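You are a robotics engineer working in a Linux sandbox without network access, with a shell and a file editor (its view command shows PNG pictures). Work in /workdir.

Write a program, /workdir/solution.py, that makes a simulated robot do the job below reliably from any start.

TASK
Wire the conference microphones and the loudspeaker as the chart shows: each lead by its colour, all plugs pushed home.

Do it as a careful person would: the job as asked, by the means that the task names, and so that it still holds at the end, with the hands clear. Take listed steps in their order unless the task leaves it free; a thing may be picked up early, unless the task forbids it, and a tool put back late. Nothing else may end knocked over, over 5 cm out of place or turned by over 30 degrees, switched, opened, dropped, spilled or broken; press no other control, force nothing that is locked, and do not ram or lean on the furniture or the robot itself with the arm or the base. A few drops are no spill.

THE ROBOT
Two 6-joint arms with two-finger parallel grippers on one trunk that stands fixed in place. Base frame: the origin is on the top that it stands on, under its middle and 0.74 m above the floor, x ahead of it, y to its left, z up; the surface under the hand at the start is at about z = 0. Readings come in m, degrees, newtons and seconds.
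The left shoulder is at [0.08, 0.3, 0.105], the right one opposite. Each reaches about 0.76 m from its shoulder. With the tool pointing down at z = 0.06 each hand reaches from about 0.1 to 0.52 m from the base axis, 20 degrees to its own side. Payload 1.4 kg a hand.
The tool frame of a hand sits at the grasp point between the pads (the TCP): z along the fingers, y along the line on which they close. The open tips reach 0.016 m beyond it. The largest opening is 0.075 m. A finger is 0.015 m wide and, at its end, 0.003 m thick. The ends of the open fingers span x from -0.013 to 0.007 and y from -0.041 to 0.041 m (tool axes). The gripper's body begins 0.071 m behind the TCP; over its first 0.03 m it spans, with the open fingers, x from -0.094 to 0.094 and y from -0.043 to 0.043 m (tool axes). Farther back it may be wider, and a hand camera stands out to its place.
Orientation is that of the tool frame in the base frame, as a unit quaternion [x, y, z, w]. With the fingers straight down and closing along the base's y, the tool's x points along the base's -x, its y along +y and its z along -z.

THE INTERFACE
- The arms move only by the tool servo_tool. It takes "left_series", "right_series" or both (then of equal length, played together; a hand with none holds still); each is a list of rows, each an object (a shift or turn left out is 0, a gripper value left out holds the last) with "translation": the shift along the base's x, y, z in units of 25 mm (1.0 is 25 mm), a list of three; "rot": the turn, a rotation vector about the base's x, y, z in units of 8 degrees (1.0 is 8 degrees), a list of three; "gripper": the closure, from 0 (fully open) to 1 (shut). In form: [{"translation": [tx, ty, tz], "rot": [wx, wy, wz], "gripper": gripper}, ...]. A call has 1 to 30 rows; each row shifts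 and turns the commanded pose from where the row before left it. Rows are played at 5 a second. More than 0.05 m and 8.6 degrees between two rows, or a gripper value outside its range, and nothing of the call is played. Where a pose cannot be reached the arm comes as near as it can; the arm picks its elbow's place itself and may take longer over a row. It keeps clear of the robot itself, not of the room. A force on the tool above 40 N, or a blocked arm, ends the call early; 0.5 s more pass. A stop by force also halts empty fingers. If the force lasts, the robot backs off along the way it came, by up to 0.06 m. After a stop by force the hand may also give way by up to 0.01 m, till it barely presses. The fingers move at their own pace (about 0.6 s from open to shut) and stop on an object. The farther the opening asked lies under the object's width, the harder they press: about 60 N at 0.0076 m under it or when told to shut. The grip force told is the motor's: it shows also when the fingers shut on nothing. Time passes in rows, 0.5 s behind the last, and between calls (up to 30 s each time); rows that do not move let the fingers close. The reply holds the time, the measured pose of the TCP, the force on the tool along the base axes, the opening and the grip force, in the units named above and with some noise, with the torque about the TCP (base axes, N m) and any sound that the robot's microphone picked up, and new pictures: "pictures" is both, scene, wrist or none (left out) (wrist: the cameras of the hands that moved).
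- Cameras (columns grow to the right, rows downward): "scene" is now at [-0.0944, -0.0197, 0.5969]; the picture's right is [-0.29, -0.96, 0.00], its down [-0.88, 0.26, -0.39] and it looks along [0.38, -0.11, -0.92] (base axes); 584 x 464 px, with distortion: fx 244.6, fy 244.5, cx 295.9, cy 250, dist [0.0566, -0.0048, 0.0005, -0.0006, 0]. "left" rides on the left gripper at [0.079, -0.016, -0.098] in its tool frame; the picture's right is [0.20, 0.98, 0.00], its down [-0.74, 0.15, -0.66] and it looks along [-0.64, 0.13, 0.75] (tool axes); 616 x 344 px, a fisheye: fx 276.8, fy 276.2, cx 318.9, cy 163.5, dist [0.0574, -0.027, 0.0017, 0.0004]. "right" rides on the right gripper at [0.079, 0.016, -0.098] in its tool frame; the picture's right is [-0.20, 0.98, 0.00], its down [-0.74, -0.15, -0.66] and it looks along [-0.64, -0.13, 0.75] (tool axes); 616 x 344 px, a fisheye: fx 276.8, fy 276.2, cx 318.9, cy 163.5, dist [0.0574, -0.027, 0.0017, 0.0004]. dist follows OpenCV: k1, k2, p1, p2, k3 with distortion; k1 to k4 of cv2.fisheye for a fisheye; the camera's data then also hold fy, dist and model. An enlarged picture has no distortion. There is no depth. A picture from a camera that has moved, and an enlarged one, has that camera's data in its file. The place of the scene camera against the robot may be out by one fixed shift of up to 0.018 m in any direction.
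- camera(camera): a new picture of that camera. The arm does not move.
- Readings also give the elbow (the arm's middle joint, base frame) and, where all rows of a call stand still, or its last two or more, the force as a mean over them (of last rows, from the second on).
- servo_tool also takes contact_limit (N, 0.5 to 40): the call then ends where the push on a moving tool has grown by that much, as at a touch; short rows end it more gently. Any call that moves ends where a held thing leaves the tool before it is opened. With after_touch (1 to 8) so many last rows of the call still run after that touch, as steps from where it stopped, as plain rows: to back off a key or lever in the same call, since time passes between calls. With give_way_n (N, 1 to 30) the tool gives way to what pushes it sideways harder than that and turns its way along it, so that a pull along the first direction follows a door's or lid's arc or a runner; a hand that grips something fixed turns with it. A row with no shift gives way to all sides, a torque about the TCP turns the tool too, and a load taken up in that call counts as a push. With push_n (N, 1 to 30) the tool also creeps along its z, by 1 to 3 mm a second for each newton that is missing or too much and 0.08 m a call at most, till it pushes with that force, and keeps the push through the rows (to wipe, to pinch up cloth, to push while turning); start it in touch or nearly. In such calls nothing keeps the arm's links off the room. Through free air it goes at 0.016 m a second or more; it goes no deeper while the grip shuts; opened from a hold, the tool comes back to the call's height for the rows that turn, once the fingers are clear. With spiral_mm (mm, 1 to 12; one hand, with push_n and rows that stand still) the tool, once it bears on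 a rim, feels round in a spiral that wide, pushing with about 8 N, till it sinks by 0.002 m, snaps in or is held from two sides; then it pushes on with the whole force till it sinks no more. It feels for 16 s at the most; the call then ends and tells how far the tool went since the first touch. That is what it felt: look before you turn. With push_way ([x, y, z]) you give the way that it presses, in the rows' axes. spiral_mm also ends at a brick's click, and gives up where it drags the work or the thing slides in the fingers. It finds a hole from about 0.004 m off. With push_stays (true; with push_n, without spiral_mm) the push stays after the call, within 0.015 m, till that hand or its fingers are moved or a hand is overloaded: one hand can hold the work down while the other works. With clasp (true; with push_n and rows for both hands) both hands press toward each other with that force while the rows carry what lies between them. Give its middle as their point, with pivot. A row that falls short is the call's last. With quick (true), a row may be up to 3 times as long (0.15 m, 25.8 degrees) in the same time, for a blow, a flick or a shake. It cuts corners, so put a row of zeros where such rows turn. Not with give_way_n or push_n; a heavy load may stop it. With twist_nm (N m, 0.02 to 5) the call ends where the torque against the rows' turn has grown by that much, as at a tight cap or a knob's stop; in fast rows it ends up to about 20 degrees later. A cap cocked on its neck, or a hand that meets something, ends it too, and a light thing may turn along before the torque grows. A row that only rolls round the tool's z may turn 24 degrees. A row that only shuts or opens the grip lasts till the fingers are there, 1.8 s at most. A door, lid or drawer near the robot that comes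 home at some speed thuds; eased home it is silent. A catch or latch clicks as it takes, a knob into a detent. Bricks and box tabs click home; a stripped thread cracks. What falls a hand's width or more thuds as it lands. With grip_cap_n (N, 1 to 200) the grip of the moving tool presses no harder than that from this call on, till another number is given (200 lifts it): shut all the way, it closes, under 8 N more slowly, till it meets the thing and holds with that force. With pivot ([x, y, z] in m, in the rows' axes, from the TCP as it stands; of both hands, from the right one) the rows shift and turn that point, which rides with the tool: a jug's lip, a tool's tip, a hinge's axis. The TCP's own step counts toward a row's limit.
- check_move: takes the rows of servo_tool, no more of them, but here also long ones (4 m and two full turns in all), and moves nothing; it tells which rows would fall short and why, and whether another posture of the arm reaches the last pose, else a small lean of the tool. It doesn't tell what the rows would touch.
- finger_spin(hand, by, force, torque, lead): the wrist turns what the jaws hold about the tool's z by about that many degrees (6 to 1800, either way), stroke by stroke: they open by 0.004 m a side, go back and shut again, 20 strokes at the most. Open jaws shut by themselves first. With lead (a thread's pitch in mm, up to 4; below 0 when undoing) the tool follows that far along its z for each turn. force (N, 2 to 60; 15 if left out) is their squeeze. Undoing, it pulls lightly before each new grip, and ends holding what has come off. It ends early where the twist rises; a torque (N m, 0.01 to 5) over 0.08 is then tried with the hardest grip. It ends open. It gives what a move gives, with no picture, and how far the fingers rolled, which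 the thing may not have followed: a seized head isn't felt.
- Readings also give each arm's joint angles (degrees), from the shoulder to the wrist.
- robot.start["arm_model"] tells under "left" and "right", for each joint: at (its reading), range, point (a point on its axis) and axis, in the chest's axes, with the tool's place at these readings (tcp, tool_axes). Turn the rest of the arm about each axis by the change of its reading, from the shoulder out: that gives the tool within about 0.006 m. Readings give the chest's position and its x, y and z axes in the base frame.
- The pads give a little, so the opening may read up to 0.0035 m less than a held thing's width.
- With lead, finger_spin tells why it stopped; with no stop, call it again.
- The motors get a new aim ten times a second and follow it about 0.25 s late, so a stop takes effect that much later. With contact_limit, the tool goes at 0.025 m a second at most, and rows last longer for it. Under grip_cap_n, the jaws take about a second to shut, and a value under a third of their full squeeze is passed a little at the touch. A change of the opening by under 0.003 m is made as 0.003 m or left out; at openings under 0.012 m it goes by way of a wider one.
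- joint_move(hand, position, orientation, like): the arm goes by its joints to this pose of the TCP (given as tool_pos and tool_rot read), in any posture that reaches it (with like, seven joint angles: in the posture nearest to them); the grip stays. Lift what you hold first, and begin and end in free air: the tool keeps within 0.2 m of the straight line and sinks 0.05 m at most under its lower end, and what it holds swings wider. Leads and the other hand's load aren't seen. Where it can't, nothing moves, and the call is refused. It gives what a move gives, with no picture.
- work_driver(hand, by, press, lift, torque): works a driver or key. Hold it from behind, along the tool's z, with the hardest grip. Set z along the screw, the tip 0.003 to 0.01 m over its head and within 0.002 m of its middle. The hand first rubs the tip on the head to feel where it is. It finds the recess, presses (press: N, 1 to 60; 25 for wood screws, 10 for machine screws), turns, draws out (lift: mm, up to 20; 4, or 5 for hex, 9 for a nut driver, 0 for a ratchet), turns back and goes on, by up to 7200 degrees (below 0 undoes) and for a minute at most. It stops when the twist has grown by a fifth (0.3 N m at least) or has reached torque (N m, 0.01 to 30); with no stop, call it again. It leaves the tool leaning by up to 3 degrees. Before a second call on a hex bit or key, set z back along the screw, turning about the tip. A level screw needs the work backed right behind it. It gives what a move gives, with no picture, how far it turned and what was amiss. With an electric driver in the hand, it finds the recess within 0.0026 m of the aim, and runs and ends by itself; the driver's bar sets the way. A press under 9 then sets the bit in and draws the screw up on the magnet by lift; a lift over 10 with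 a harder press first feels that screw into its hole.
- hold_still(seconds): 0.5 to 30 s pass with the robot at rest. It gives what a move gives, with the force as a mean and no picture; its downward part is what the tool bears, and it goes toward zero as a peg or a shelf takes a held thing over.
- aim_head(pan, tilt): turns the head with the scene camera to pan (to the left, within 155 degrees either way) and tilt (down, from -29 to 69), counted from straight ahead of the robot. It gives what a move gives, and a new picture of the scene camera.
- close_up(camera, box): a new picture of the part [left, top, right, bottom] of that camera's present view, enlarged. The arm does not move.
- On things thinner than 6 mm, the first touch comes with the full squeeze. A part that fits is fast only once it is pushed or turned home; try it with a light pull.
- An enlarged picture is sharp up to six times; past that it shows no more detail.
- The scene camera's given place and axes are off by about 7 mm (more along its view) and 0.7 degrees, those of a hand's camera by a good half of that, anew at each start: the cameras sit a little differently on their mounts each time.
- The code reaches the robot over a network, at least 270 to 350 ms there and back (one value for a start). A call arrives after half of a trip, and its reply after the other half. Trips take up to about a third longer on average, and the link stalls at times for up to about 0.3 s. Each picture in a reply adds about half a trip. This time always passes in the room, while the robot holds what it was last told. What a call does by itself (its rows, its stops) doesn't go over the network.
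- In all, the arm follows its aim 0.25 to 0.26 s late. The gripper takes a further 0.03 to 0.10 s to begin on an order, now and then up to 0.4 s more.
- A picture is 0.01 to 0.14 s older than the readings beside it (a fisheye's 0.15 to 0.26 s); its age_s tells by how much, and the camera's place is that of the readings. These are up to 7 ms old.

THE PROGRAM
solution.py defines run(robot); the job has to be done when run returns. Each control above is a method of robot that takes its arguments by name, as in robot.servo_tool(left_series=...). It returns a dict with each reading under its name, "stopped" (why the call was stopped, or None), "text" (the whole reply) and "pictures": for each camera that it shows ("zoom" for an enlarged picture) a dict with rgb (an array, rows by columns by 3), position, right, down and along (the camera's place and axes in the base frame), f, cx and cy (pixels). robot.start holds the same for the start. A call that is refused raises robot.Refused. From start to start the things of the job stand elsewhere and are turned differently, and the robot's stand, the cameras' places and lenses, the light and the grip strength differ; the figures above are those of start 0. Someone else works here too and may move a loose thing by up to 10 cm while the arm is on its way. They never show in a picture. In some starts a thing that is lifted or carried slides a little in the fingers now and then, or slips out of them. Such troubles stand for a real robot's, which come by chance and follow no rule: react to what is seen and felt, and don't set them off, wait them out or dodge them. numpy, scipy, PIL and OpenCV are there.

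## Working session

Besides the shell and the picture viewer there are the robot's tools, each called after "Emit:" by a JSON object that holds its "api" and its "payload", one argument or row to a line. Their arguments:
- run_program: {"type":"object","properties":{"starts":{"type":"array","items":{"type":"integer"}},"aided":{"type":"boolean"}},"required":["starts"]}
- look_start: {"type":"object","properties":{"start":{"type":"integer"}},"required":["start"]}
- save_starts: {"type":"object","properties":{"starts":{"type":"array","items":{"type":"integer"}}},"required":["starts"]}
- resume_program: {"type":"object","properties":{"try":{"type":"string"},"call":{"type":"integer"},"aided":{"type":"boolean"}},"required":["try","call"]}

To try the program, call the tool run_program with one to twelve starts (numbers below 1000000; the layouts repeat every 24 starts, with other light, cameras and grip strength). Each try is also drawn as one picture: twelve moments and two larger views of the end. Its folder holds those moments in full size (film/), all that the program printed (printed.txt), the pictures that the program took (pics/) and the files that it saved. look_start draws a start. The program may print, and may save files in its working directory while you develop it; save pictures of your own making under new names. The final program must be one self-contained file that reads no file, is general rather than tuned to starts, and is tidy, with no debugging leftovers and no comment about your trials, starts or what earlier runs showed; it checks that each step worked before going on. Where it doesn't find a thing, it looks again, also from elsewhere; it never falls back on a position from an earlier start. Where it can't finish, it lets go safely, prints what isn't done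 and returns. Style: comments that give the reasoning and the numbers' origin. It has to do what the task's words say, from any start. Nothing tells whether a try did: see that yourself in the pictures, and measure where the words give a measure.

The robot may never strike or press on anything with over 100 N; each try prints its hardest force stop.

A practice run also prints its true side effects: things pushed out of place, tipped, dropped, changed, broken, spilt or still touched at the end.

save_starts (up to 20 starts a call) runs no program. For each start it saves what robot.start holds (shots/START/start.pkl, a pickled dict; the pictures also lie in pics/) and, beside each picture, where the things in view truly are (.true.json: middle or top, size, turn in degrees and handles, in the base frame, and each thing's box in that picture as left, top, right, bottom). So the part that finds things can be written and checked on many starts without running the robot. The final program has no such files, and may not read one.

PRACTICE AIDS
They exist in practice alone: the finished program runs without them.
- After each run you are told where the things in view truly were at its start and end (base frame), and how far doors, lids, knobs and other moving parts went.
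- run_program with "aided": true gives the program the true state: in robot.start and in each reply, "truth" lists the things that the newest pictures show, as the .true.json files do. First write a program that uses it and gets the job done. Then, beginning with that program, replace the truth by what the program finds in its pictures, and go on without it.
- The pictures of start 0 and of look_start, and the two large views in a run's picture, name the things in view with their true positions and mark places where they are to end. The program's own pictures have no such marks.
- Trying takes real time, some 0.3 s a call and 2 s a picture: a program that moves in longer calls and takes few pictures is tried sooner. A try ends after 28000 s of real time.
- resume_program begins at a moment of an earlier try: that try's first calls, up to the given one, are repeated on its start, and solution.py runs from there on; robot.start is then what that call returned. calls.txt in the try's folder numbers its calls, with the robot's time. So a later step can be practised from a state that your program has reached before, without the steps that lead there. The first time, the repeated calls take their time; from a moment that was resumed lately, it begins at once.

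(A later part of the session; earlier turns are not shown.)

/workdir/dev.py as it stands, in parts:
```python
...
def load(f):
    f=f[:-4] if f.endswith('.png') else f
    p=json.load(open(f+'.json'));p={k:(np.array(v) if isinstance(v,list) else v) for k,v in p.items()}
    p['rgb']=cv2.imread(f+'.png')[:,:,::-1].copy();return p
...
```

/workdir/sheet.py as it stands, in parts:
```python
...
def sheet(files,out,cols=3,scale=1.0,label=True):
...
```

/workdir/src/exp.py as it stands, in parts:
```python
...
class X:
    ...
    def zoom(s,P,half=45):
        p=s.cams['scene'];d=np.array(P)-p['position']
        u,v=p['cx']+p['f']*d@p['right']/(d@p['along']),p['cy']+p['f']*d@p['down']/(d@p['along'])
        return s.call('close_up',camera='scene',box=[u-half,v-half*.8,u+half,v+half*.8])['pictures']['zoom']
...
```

View /workdir/v/a.png

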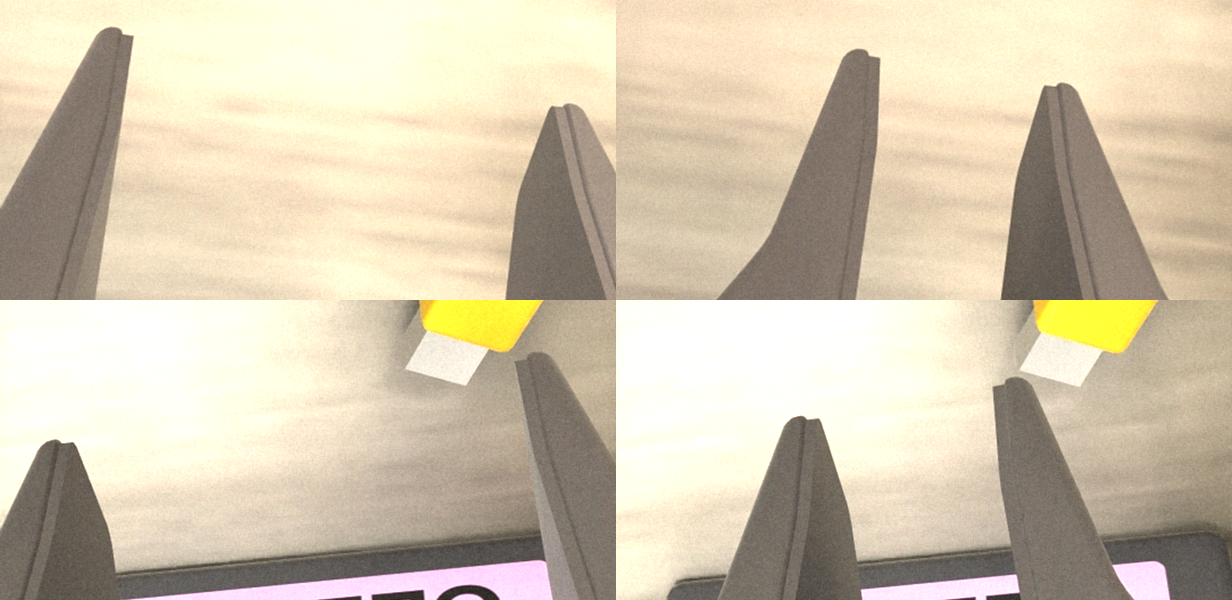

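```bash
cd /workdir; ls; wc src/*; cat src/kin.py; cat src/exp.py; cat src/e4.py
```

```text
dev.py
pics
runs
sheet.py
shots
solution.py
src
start0
t1.py
t2.py
t3.py
t4.py
truthlib.py
v
   13    18   888 src/e1.py
   20    39  1139 src/e2.py
   21    38   973 src/e3.py
   34    56  1851 src/e4.py
   63   197  3470 src/exp.py
   44   107  1945 src/kin.py
  195   455 10266 total
import numpy as np
from scipy.spatial.transform import Rotation as Rot
SIDE={'left':1,'right':-1}
L1,L2,L3=0.264,0.25224,0.074
BEND=np.radians(13.76)
WRIST=np.array([-0.044,0,-0.1663])
DOWN=np.diag([-1.,1,-1])
LO=np.radians([-148,-88,2,-88,-88,-118]);HI=np.radians([148,118,175,88,88,118])
def rx(a): c,s=np.cos(a),np.sin(a);return np.array([[1,0,0],[0,c,-s],[0,s,c]])
def ry(a): c,s=np.cos(a),np.sin(a);return np.array([[c,0,s],[0,1,0],[-s,0,c]])
def rz(a): c,s=np.cos(a),np.sin(a);return np.array([[c,-s,0],[s,c,0],[0,0,1]])
def chain(h,q):
    o=np.array([0.06,0.3*SIDE[h],0.105]);A=rz(q[0]);Z=np.array([0,0,1.])
    s=o+A@[0.02,0,0]
    e=s+A@ry(q[1])@Z*L1
    f=e+A@ry(q[1]+q[2]-BEND)@Z*L2
    B=A@ry(q[1]+q[2]+q[3]-np.pi)
    w=f-B@Z*L3
    C=B@rx(q[4]);R=C@rz(q[5])@DOWN
    return w-R@WRIST,R,np.array([o,s,e,f,w,w]),np.array([Z,A[:,1],A[:,1],A[:,1],B[:,0],C[:,2]])
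def fk(h,q): return chain(h,q)[:2]
def jac(h,q,pt=None):
    p,R,P,A=chain(h,q)
    if pt is None: pt=p
    return np.vstack([np.cross(A,pt-P).T,A.T])
def ik(h,p,R):
    w=p+R@WRIST-[0.06,0.3*SIDE[h],0.105]
    a1=np.arctan2(w[1],w[0])
    M=rz(-a1)@R@DOWN
    a5=np.arcsin(np.clip(-M[1,2],-1,1));th=np.arctan2(M[0,2],M[2,2]);a6=np.arctan2(M[1,0],M[1,1])
    x=np.hypot(w[0],w[1])-0.02+L3*np.sin(th);z=w[2]+L3*np.cos(th)
    c=(x*x+z*z-L1*L1-L2*L2)/(2*L1*L2)
    if abs(c)>1: return None
    b=np.arccos(c);a2=np.arctan2(x,z)-np.arctan2(L2*np.sin(b),L1+L2*np.cos(b));a3=b+BEND
    return np.array([a1,a2,a3,th+np.pi-a2-a3,a5,a6])
def joints(h,r):
    q=np.radians(r[h+'_joint angles']);s=SIDE[h]
    return np.array([-s*q[0],q[1],q[3],q[4],s*(q[5]-np.pi/2),s*q[6]])
def margin(q):
    return -1 if q is None else min((q-LO).min(),(HI-q).min(),q[2]-BEND)
def tool_for(n,u,a):
    """tool axes for a plug with nose n and up u, the fingers leaning a toward the nose"""
    z=n*np.sin(a)-u*np.cos(a);x=-n*np.cos(a)-u*np.sin(a)
    return np.column_stack([x,np.cross(z,x),z])
import pickle
np.set_printoptions(precision=1,suppress=True,linewidth=200)
Z=np.array([0,0,1.])
def rv(R): return Rot.from_matrix(R).as_rotvec()
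def rm(v): return Rot.from_rotvec(v).as_matrix()
class X:
    def __init__(s,robot,cmd=None):
        s.robot=robot;s.r=robot.start;s.log=[];s.cams=dict(robot.start['pictures']);s.truth=robot.start.get('truth')
        s.cmd={h:s.pose(h) for h in SIDE}
    def pose(s,h): return np.array(s.r[h+'_tool_pos']),Rot.from_quat(s.r[h+'_tool_rot']).as_matrix()
    def q(s,h): return ik(h,*s.pose(h))
    def call(s,name,tag='',**k):
        r=getattr(s.robot,name)(**k)
        if 'left_tool_pos' in r: s.r=r
        if r.get('truth'): s.truth=r['truth']
        for c,p in r['pictures'].items():
            if c!='zoom': s.cams[c]=p
        s.log.append(dict(name=name,tag=tag,k=k,cmd=dict(s.cmd),r={a:b for a,b in r.items() if a!='pictures'}))
        pickle.dump(s.log,open('log.pkl','wb'))
        return r
    def play(s,h,poses,g=None,tag='',**k):
        for i in range(0,len(poses),30):
            rows=[]
            for p,R in poses[i:i+30]:
                p0,R0=s.cmd[h]
                rows.append({'translation':list((p-p0)/.025),'rot':list(np.degrees(rv(R@R0.T))/8)})
                if g is not None: rows[-1]['gripper']=g
                s.cmd[h]=(p,R)
            r=s.call('servo_tool',tag,**{h+'_series':rows},**k)
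            p,R=s.pose(h)
            known=('t','left_','right_','chest','head','stopped','text','pictures','truth')
            ex={a:b for a,b in r.items() if not (a in known or a.startswith(known[1:5]) or 'joints allow' in a)}
            print(len(s.log),tag,'p',p*1e3,'e',(s.cmd[h][0]-p)*1e3,np.degrees(rv(s.cmd[h][1]@R.T)),'F',np.array(r.get(h+'_mean force',r[h+'_force'])),'o',r[h+'_opening'],r['stopped'] or '',ex or '')
            if r['stopped']:
                s.cmd[h]=s.pose(h);return False
        return True
    def line(s,h,p,R=None,step=.015,wait=2,**k):
        p0,R0=s.cmd[h];R=R0 if R is None else R;w=rv(R@R0.T)
        n=int(max(1,np.ceil(np.linalg.norm(p-p0)/step),np.ceil(np.degrees(np.linalg.norm(w))/6)))
        P=[(p0+(p-p0)*t,rm(w*t)@R0) for t in np.arange(1,n+1)/n]
        m=min(margin(ik(h,*x)) for x in P)
        if m<0: print('MARGIN',np.degrees(m))
        return s.play(h,P+P[-1:]*wait,**k)
    def jmove(s,h,p,R,wait=2,**k):
        q0=ik(h,*s.cmd[h]);q1=ik(h,p,R)
        n=1
        while True:
            P=[fk(h,q0+(q1-q0)*t) for t in np.arange(0,n+1)/n]
            if all(np.linalg.norm(a[0]-b[0])<.025 and np.linalg.norm(rv(a[1]@b[1].T))<.12 for a,b in zip(P,P[1:])): break
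            n+=1
        return s.play(h,P[1:]+P[-1:]*wait,**k)
    def grip(s,h,g,**k): s.play(h,[s.cmd[h]]*3,g=g,tag='grip',**k)
    def zoom(s,P,half=45):
        p=s.cams['scene'];d=np.array(P)-p['position']
        u,v=p['cx']+p['f']*d@p['right']/(d@p['along']),p['cy']+p['f']*d@p['down']/(d@p['along'])
        return s.call('close_up',camera='scene',box=[u-half,v-half*.8,u+half,v+half*.8])['pictures']['zoom']
    def hzoom(s,h,half=130,du=0,dv=0):
        return s.call('close_up',camera=h,box=[319+du-half,168+dv-half,319+du+half,168+dv+half])['pictures']['zoom']
    def thing(s,name,near):
        c=[t for t in s.truth if t['name']==name]
        return min(c,key=lambda t:np.linalg.norm(np.array(t['centre'])[:len(near)]-near)) if c else None
    def tell(s,name):
        print('   ',[(t['centre'],t['yaw'],t['tilt']) for t in s.truth if t['name']==name])
G=np.array([-0.003,0,0.0085])
def run(robot):
    global print
    import builtins
    x=X(robot);h='right';o='left'
    print=lambda *a:None
    x.call('aim_head',pan=0,tilt=50)
    x.line('left',np.array([.27,.33,.13]))
    x.line(h,np.array([.27,-.33,.13]))
    # stiffness: light pushes on the table
    for R in (rz(-.6)@ry(-np.radians(35))@DOWN, rz(-.6)@rx(np.radians(40))@ry(-.3)@DOWN):
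        P=np.array([.30,-.48,0.03])
        x.jmove(h,P+Z*.02,R,g=.85);x.line(h,P-Z*.04,R,step=.004,contact_limit=7)
        q0=ik(h,*x.cmd[h]);J=jac(h,q0)
        for F in list(range(3,25,3))+[15,10,5,0]:
            x.play(h,[fk(h,q0+J.T@[0,0,-F,0,0,0]/[80,80,80,40,20,20])]*4,tag='push')
        x.line(h,P+Z*.05)
    print=builtins.print
    P=np.array([.28,-.05,.135]);a=np.radians(110);n=np.array([np.cos(a),np.sin(a),0])
    R=tool_for(n,Z,np.radians(20));x.line(h,np.array([.27,-.33,.13]));x.jmove(h,P-R@G,R,g=.78)
    RL=tool_for(-n,Z,np.pi/2);x.jmove(o,P+n*.07-RL@G,RL,g=.6)
    x.hzoom(o,110)
    x.line(o,P+n*.022-RL@G,RL,step=.005);x.zoom(P,60);x.hzoom(o,110)
    x.line(h,P+Z*.06-n*.04-R@G,R,g=.5)
    RL=rm(n*np.pi/2)@RL;x.line(o,P+n*.022-RL@G,RL)
    R=tool_for(n,-Z,np.radians(125));print(np.degrees(ik(h,P-R@G,R)),np.degrees(ik(o,P-RL@G,RL)))
    x.jmove(h,P+Z*.04-n*.04-R@G,R);x.line(h,P-R@G,R,step=.005);x.zoom(P,70);x.hzoom(h,110)
    x.line(o,P+n*.1-RL@G,RL);x.jmove(o,np.array([.27,.33,.15]),DOWN)
    # side views of the units
    x.line(h,P+Z*.03-n*.04-R@G,R)
    R=tool_for(np.array([.5,.866,0]),Z,np.radians(40));x.jmove(h,np.array([.3,-.05,.2]),R,g=0,pictures='wrist')
    R=tool_for(np.array([.5,-.866,0]),Z,np.radians(40));x.jmove(h,np.array([.25,-.3,.15]),DOWN)
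    x.jmove(o,np.array([.38,.1,.2]),R,g=0,pictures='wrist')
    x.jmove(h,np.array([.33,-.2,.1]),ry(-np.radians(35))@DOWN);x.call('camera',camera=o);x.hzoom(o,165)
```

```bash
cd /workdir; cat dev.py t3.py truthlib.py sheet.py; ls runs runs/*009* runs/*009*/pics | head -80; ls shots/0 shots/0/pics
```

```text
import json,numpy as np,cv2,glob
def load(f):
    f=f[:-4] if f.endswith('.png') else f
    p=json.load(open(f+'.json'));p={k:(np.array(v) if isinstance(v,list) else v) for k,v in p.items()}
    p['rgb']=cv2.imread(f+'.png')[:,:,::-1].copy();return p
def proj(p,P):
    d=np.asarray(P)-p['position'];z=d@p['along']
    return np.stack([p['cx']+p['f']*(d@p['right'])/z,p['cy']+p['f']*(d@p['down'])/z],-1)
def rect(p,x0,x1,y0,y1,z,res):
    X,Y=np.meshgrid(np.arange(x1,x0,-res),np.arange(y1,y0,-res),indexing='ij')
    uv=proj(p,np.stack([X,Y,0*X+z],-1)).astype(np.float32)
    return cv2.remap(p['rgb'],uv[...,0],uv[...,1],cv2.INTER_CUBIC)
def save(f,im): cv2.imwrite(f,im[:,:,::-1] if im.ndim==3 else im)
def last(k=1): return sorted(glob.glob('/workdir/runs/*'))[-k]
def plot(series,w=420,h=260,title='',dots=False):
    """series: list of (x,y)"""
    im=np.full((h,w,3),255,np.uint8);X=np.concatenate([np.ravel(s[0]) for s in series]);Y=np.concatenate([np.ravel(s[1]) for s in series])
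    x0,x1,y0,y1=X.min(),X.max()+1e-9,Y.min(),Y.max()+1e-9
    C=[(200,0,0),(0,0,220),(0,150,0),(200,130,0),(150,0,150),(0,150,150)]
    for k,(x,y) in enumerate(series):
        P=np.stack([40+(np.array(x)-x0)/(x1-x0)*(w-50),h-20-(np.array(y)-y0)/(y1-y0)*(h-35)],1).astype(np.int32)
        if not dots: cv2.polylines(im,[P],False,C[k%6],1,cv2.LINE_AA)
        for p in P: cv2.circle(im,tuple(map(int,p)),1,C[k%6],-1)
    for t,p in ((f'{y1:.3g}',(0,20)),(f'{y0:.3g}',(0,h-20)),(f'{x0:.3g}',(35,h-5)),(f'{x1:.3g}',(w-45,h-5)),(title,(w//2-30,12))): cv2.putText(im,t,p,0,.4,(0,0,0))
    return im
from dev import *
from scipy.optimize import least_squares
from scipy.spatial.transform import Rotation as Rot
def moved(p,x):
    q=dict(p);R=Rot.from_rotvec(x[3:]).as_matrix();q['position']=p['position']+x[:3]
    for k in('right','down','along'):q[k]=R@p[k]
    return q
def plane(p,O,A,B,a0,a1,b0,b1,res):
    b,a=np.meshgrid(np.arange(b1,b0,-res),np.arange(a0,a1,res),indexing='ij')
    uv=proj(p,np.array(O)+a[...,None]*np.array(A)+b[...,None]*np.array(B)).astype(np.float32)
    im=np.clip(cv2.remap(p['rgb'],uv[...,0],uv[...,1],cv2.INTER_CUBIC)*1.4,0,255).astype(np.uint8)
    st=res*50
    for v in np.arange(np.ceil(a0/st)*st,a1,st):
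        x=int(round((v-a0)/res));im[::4,min(x,im.shape[1]-1)]=(0,255,0);cv2.putText(im,'%d'%round(v*1000),(x,10),0,.35,(255,255,0))
    for v in np.arange(np.ceil(b0/st)*st,b1,st):
        y=int(round((b1-v)/res));im[min(y,im.shape[0]-1),::4]=(0,255,0);cv2.putText(im,'%d'%round(v*1000),(0,y),0,.35,(255,255,0))
    return im
if __name__=='__main__':
    z3=load('runs/005_start1/pics/003_zoom');z4=load('runs/005_start1/pics/004_zoom')
    obs=[(z3,(.436,.186,.042),(174,183)),(z3,(.436,.13,.042),(295,181)),(z3,(.436,.074,.042),(415.5,179.5)),(z4,(.436,-.016,.042),(220,177)),(z4,(.436,-.084,.042),(367,174.5)),(z4,(.436,-.166,.042),(545,172))]
    s=least_squares(lambda x:np.r_[np.concatenate([proj(moved(p,x),P)-u for p,P,u in obs]),x[:3]/.015,x[3:]/.008],np.zeros(6));print(s.x,s.fun)
    p=load('runs/010_start1/pics/074_zoom')
    o=[((.436,.074,.042),(755,514)),((.436,-.016,.042),(680,556)),((.436,-.084,.042),(640,571)),((.436,-.166,.042),(605,591))]
    t=least_squares(lambda x:np.r_[np.concatenate([proj(moved(p,x),P)-(np.array(u)-462)/.75 for P,u in o]),x[:3]/.007,x[3:]/.05],np.zeros(6));print(t.x,t.fun)
    a=plane(moved(p,t.x),(.463,-.05,0),(1,0,0),(0,0,1),-.1,.12,0,.26,.0004)
    n=np.array([np.cos(np.radians(6)),np.sin(np.radians(6)),0])
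    b=plane(moved(load('runs/005_start1/pics/006_zoom'),s.x),(.307,.132,.015),(n[1],-n[0],0),n,-.015,.015,-.035,.03,.0001)
    n=np.array([np.cos(np.radians(-2)),np.sin(np.radians(-2)),0])
    c=plane(moved(load('runs/005_start1/pics/007_zoom'),s.x),(.278,.234,.0075),(n[1],-n[0],0),n,-.015,.015,-.042,.04,.0001)
    d=plane(moved(z4,s.x),(.398,-.05,0),(0,-1,0),(0,0,1),-.065,.065,-.005,.05,.0002)
    e=plane(moved(z3,s.x),(.398,.13,0),(0,-1,0),(0,0,1),-.065,.065,-.005,.05,.0002)
    d=np.vstack([d,e])
    save('v/a.png',np.hstack([np.pad(i,((0,830-i.shape[0]),(0,0),(0,0))) for i in (a,b,c,d)]))
    # chart corners
    z2=moved(load('runs/005_start1/pics/002_zoom'),s.x)
    ray=lambda p,u,v:p['along']+p['right']*(u-p['cx'])/p['f']+p['down']*(v-p['cy'])/p['f']
    r=ray(z2,268,359);B=z2['position']-r*z2['position'][2]/r[2];print('foot',B)
    for lo,hi in (((126,357),(99,76)),((493,350),(512,65))):
        r=ray(z2,*lo);B=z2['position']-r*z2['position'][2]/r[2];r=ray(z2,*hi);print(B,z2['position']+r*(B[1]-z2['position'][1])/r[1])
    r=ray(z2,550,255);print('table end',z2['position']-r*z2['position'][2]/r[2])
import json,numpy as np
def things(s):
    seen={}
    for c in ['scene','left','right']:
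        for t in json.load(open(f'/workdir/shots/{s%24}/pics/000_{c}.true.json'))['things']:
            seen[(t['name'],tuple(t['centre']))]=t
    return list(seen.values())
import sys
from PIL import Image, ImageDraw
def sheet(files,out,cols=3,scale=1.0,label=True):
    ims=[Image.open(f).convert('RGB') if isinstance(f,str) else f for f in files]
    w=max(i.width for i in ims);h=max(i.height for i in ims)
    rows=(len(ims)+cols-1)//cols
    W=Image.new('RGB',(w*cols,h*rows))
    for k,i in enumerate(ims):
        W.paste(i,(w*(k%cols),h*(k//cols)))
    if scale!=1: W=W.resize((int(W.width*scale),int(W.height*scale)),Image.LANCZOS)
    if label:
        d=ImageDraw.Draw(W)
        for k,f in enumerate(files):
            if isinstance(f,str): d.text((int(w*scale)*(k%cols)+3,int(h*scale)*(k//cols)+2),f.split('/')[-1][:-4],fill=(255,255,0))
    W.save(out)
if __name__=='__main__':
    sheet(sys.argv[4:],sys.argv[1],int(sys.argv[2]),float(sys.argv[3]))
runs:
002_start1
005_start1
006_start1
007_start1
008_start1
009_start1
009_start2
010_start1

runs/009_start1:
calls.txt
film
film.png
log.pkl
pics
printed.txt
solution.py

runs/009_start1/pics:
000_left.json
000_left.png
000_right.json
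000_right.png
000_scene.json
000_scene.png
001_scene.json
001_scene.png
003_zoom.json
003_zoom.png
006_zoom.json
006_zoom.png
008_zoom.json
008_zoom.png
010_zoom.json
010_zoom.png
013_zoom.json
013_zoom.png
015_zoom.json
015_zoom.png

runs/009_start2:
calls.txt
film
film.png
log.pkl
pics
printed.txt
solution.py

runs/009_start2/pics:
000_left.json
000_left.png
000_right.json
000_right.png
000_scene.json
000_scene.png
001_scene.json
001_scene.png
003_zoom.json
003_zoom.png
006_zoom.json
006_zoom.png
008_zoom.json
008_zoom.png
011_zoom.json
011_zoom.png
013_zoom.json
013_zoom.png
015_zoom.json
015_zoom.png
shots/0:
pics
start.pkl

shots/0/pics:
000_left.json
000_left.png
000_left.true.json
000_right.json
000_right.png
000_right.true.json
000_scene.json
000_scene.png
000_scene.true.json
```

View /workdir/start0/pics/000_scene.png

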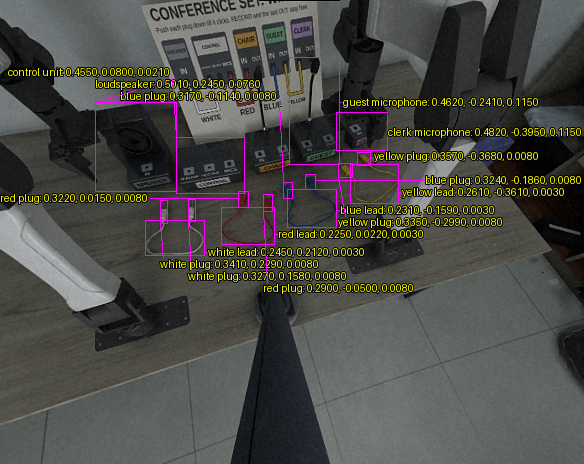

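```bash
cd /workdir; ls runs/010_start1/pics runs/008_start1/pics runs/007_start1/pics runs/005_start1/pics | grep png | tr '\n' ' '; cat runs/010_start1/calls.txt | tail -5; python3 sheet.py v/a.png 3 0.8 runs/005_start1/pics/00[2-7]_zoom.png
```

```text
000_left.png 000_right.png 000_scene.png 001_scene.png 002_zoom.png 003_zoom.png 004_zoom.png 005_zoom.png 006_zoom.png 007_zoom.png 008_zoom.png 009_zoom.png 000_left.png 000_right.png 000_scene.png 001_scene.png 002_right.png 003_zoom.png 004_right.png 006_zoom.png 007_zoom.png 010_zoom.png 011_zoom.png 013_zoom.png 016_zoom.png 017_zoom.png 020_zoom.png 021_right.png 021_scene.png 022_zoom.png 023_zoom.png 000_left.png 000_right.png 000_scene.png 001_scene.png 010_zoom.png 013_zoom.png 017_zoom.png 027_zoom.png 030_zoom.png 033_zoom.png 043_zoom.png 045_zoom.png 049_zoom.png 058_zoom.png 061_zoom.png 065_zoom.png 068_zoom.png 000_left.png 000_right.png 000_scene.png 001_scene.png 050_zoom.png 052_zoom.png 053_zoom.png 060_zoom.png 061_zoom.png 067_right.png 070_left.png 073_left.png 074_zoom.png 51 123.1 s servo_tool
52 126.9 s servo_tool
53 129.6 s servo_tool
54 129.9 s camera
55 130.5 s close_up
```

View /workdir/runs/010_start1/film.png

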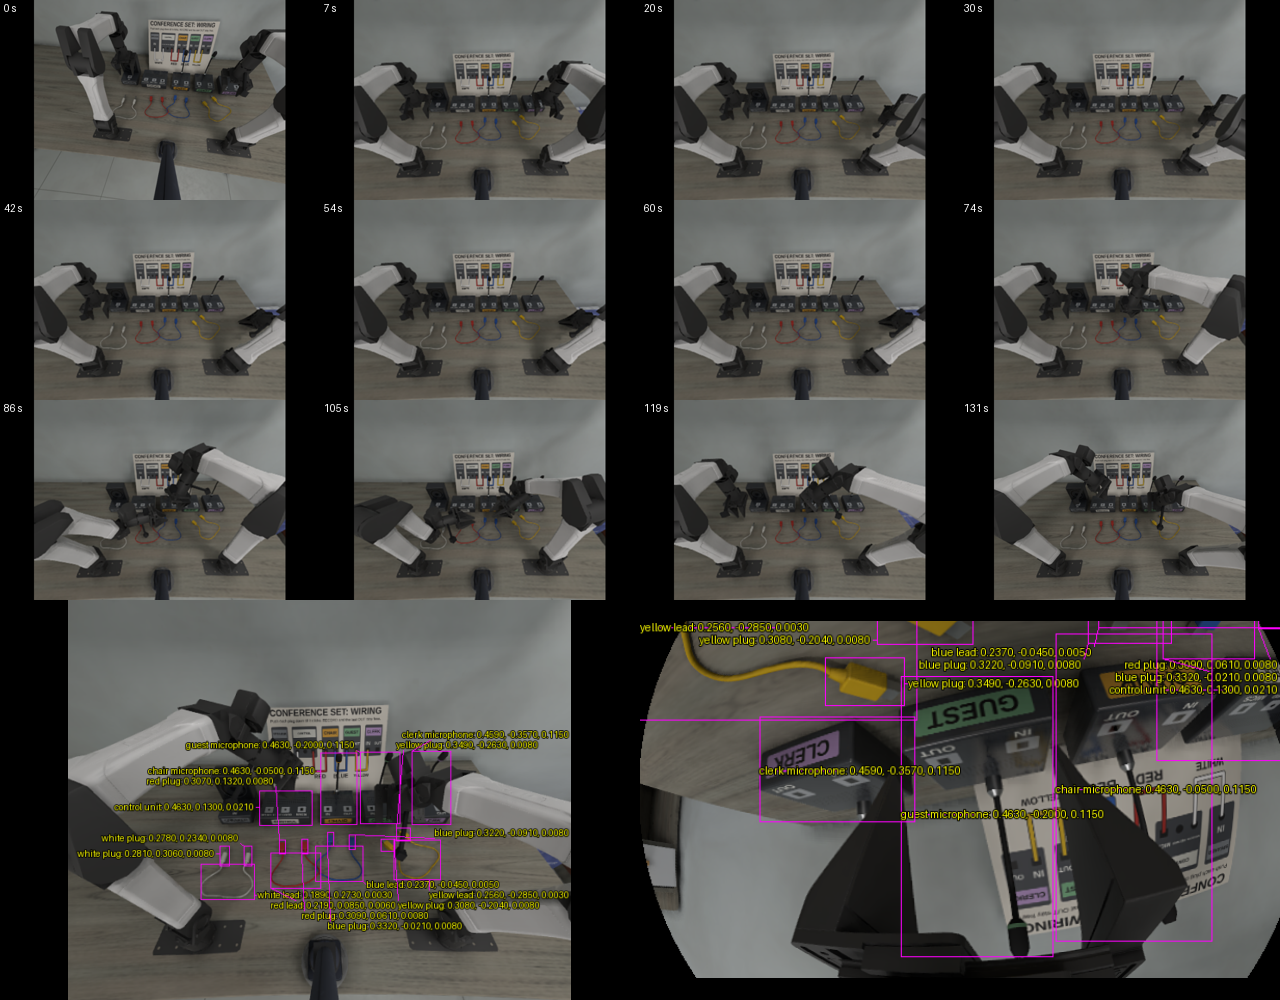

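View /workdir/v/a.png

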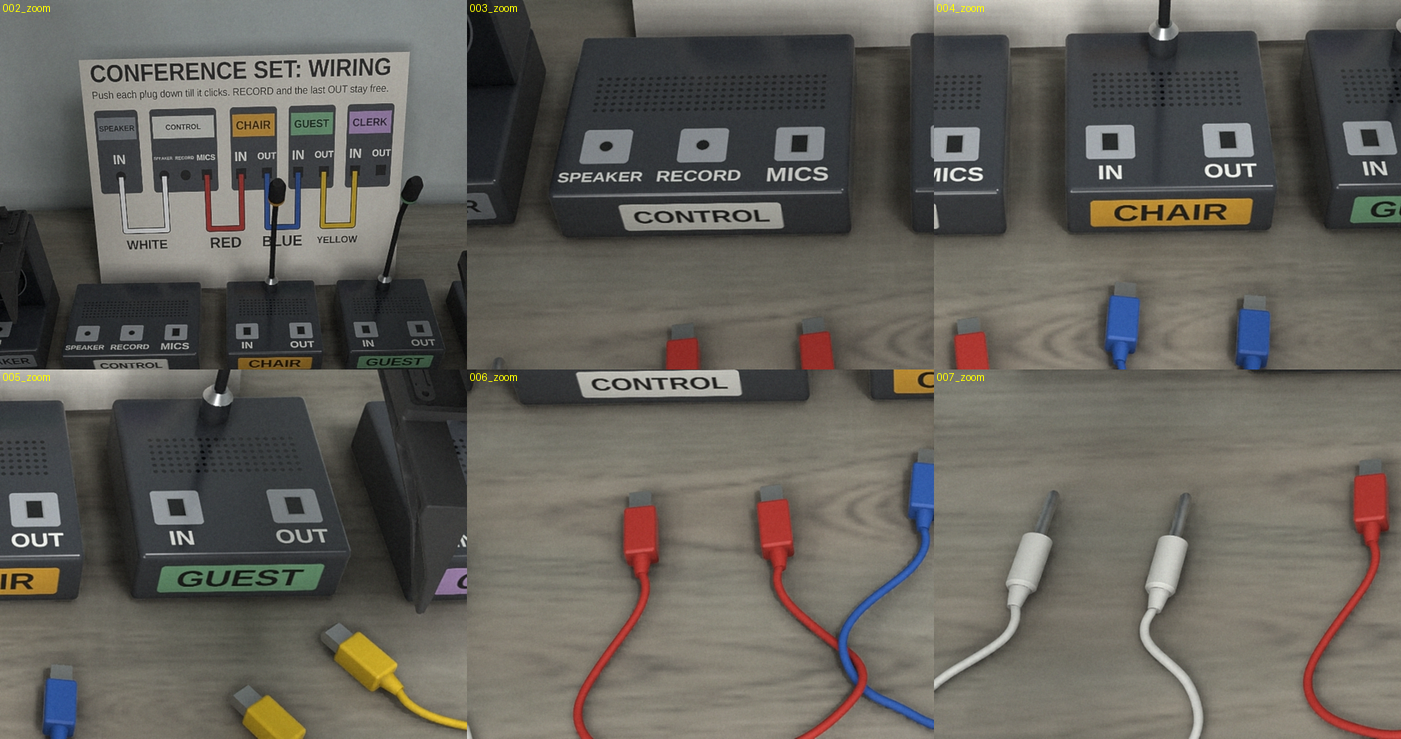

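```bash
cd /workdir; python3 - <<'E'
from sheet import sheet
from PIL import Image
sheet([Image.open(f'shots/{s}/pics/000_scene.png').crop((100,20,484,300)) for s in range(24)],'v/a.png',6,.62)
E
python3 sheet.py v/b.png 4 0.6 runs/007_start1/pics/0{03,06,07,10,11,13}_zoom.png runs/010_start1/pics/0{50,52,53,60,61}_zoom.png runs/009_start2/pics/006_zoom.png; python3 -c "
import json;print(json.load(open('/workdir/runs/010_start1/pics/061_zoom.json')));print(json.load(open('/workdir/runs/010_start1/pics/067_right.json')))
from PIL import Image
import glob
print({Image.open(f).size for f in glob.glob('/workdir/runs/*/pics/*zoom.png')})"
```

```text
{'position': [0.3126, -0.0835, 0.2616], 'right': [0.9599, 0.2299, -0.1605], 'down': [0.1944, -0.9582, -0.2099], 'along': [-0.202, 0.1703, -0.9644], 'f': 701.7, 'cx': 307.5, 'cy': 293.9, 'age_s': 0.223}
{'position': [0.2206, -0.1522, 0.2152], 'right': [-0.7564, 0.6348, 0.1574], 'down': [0.2609, 0.0721, 0.9627], 'along': [0.5998, 0.7692, -0.2202], 'f': 276.8, 'cx': 318.9, 'cy': 163.5, 'fy': 276.2, 'dist': [0.0574, -0.027, 0.0017, 0.0004], 'model': 'fisheye', 'age_s': 0.229}
{(584, 462), (616, 616)}
```

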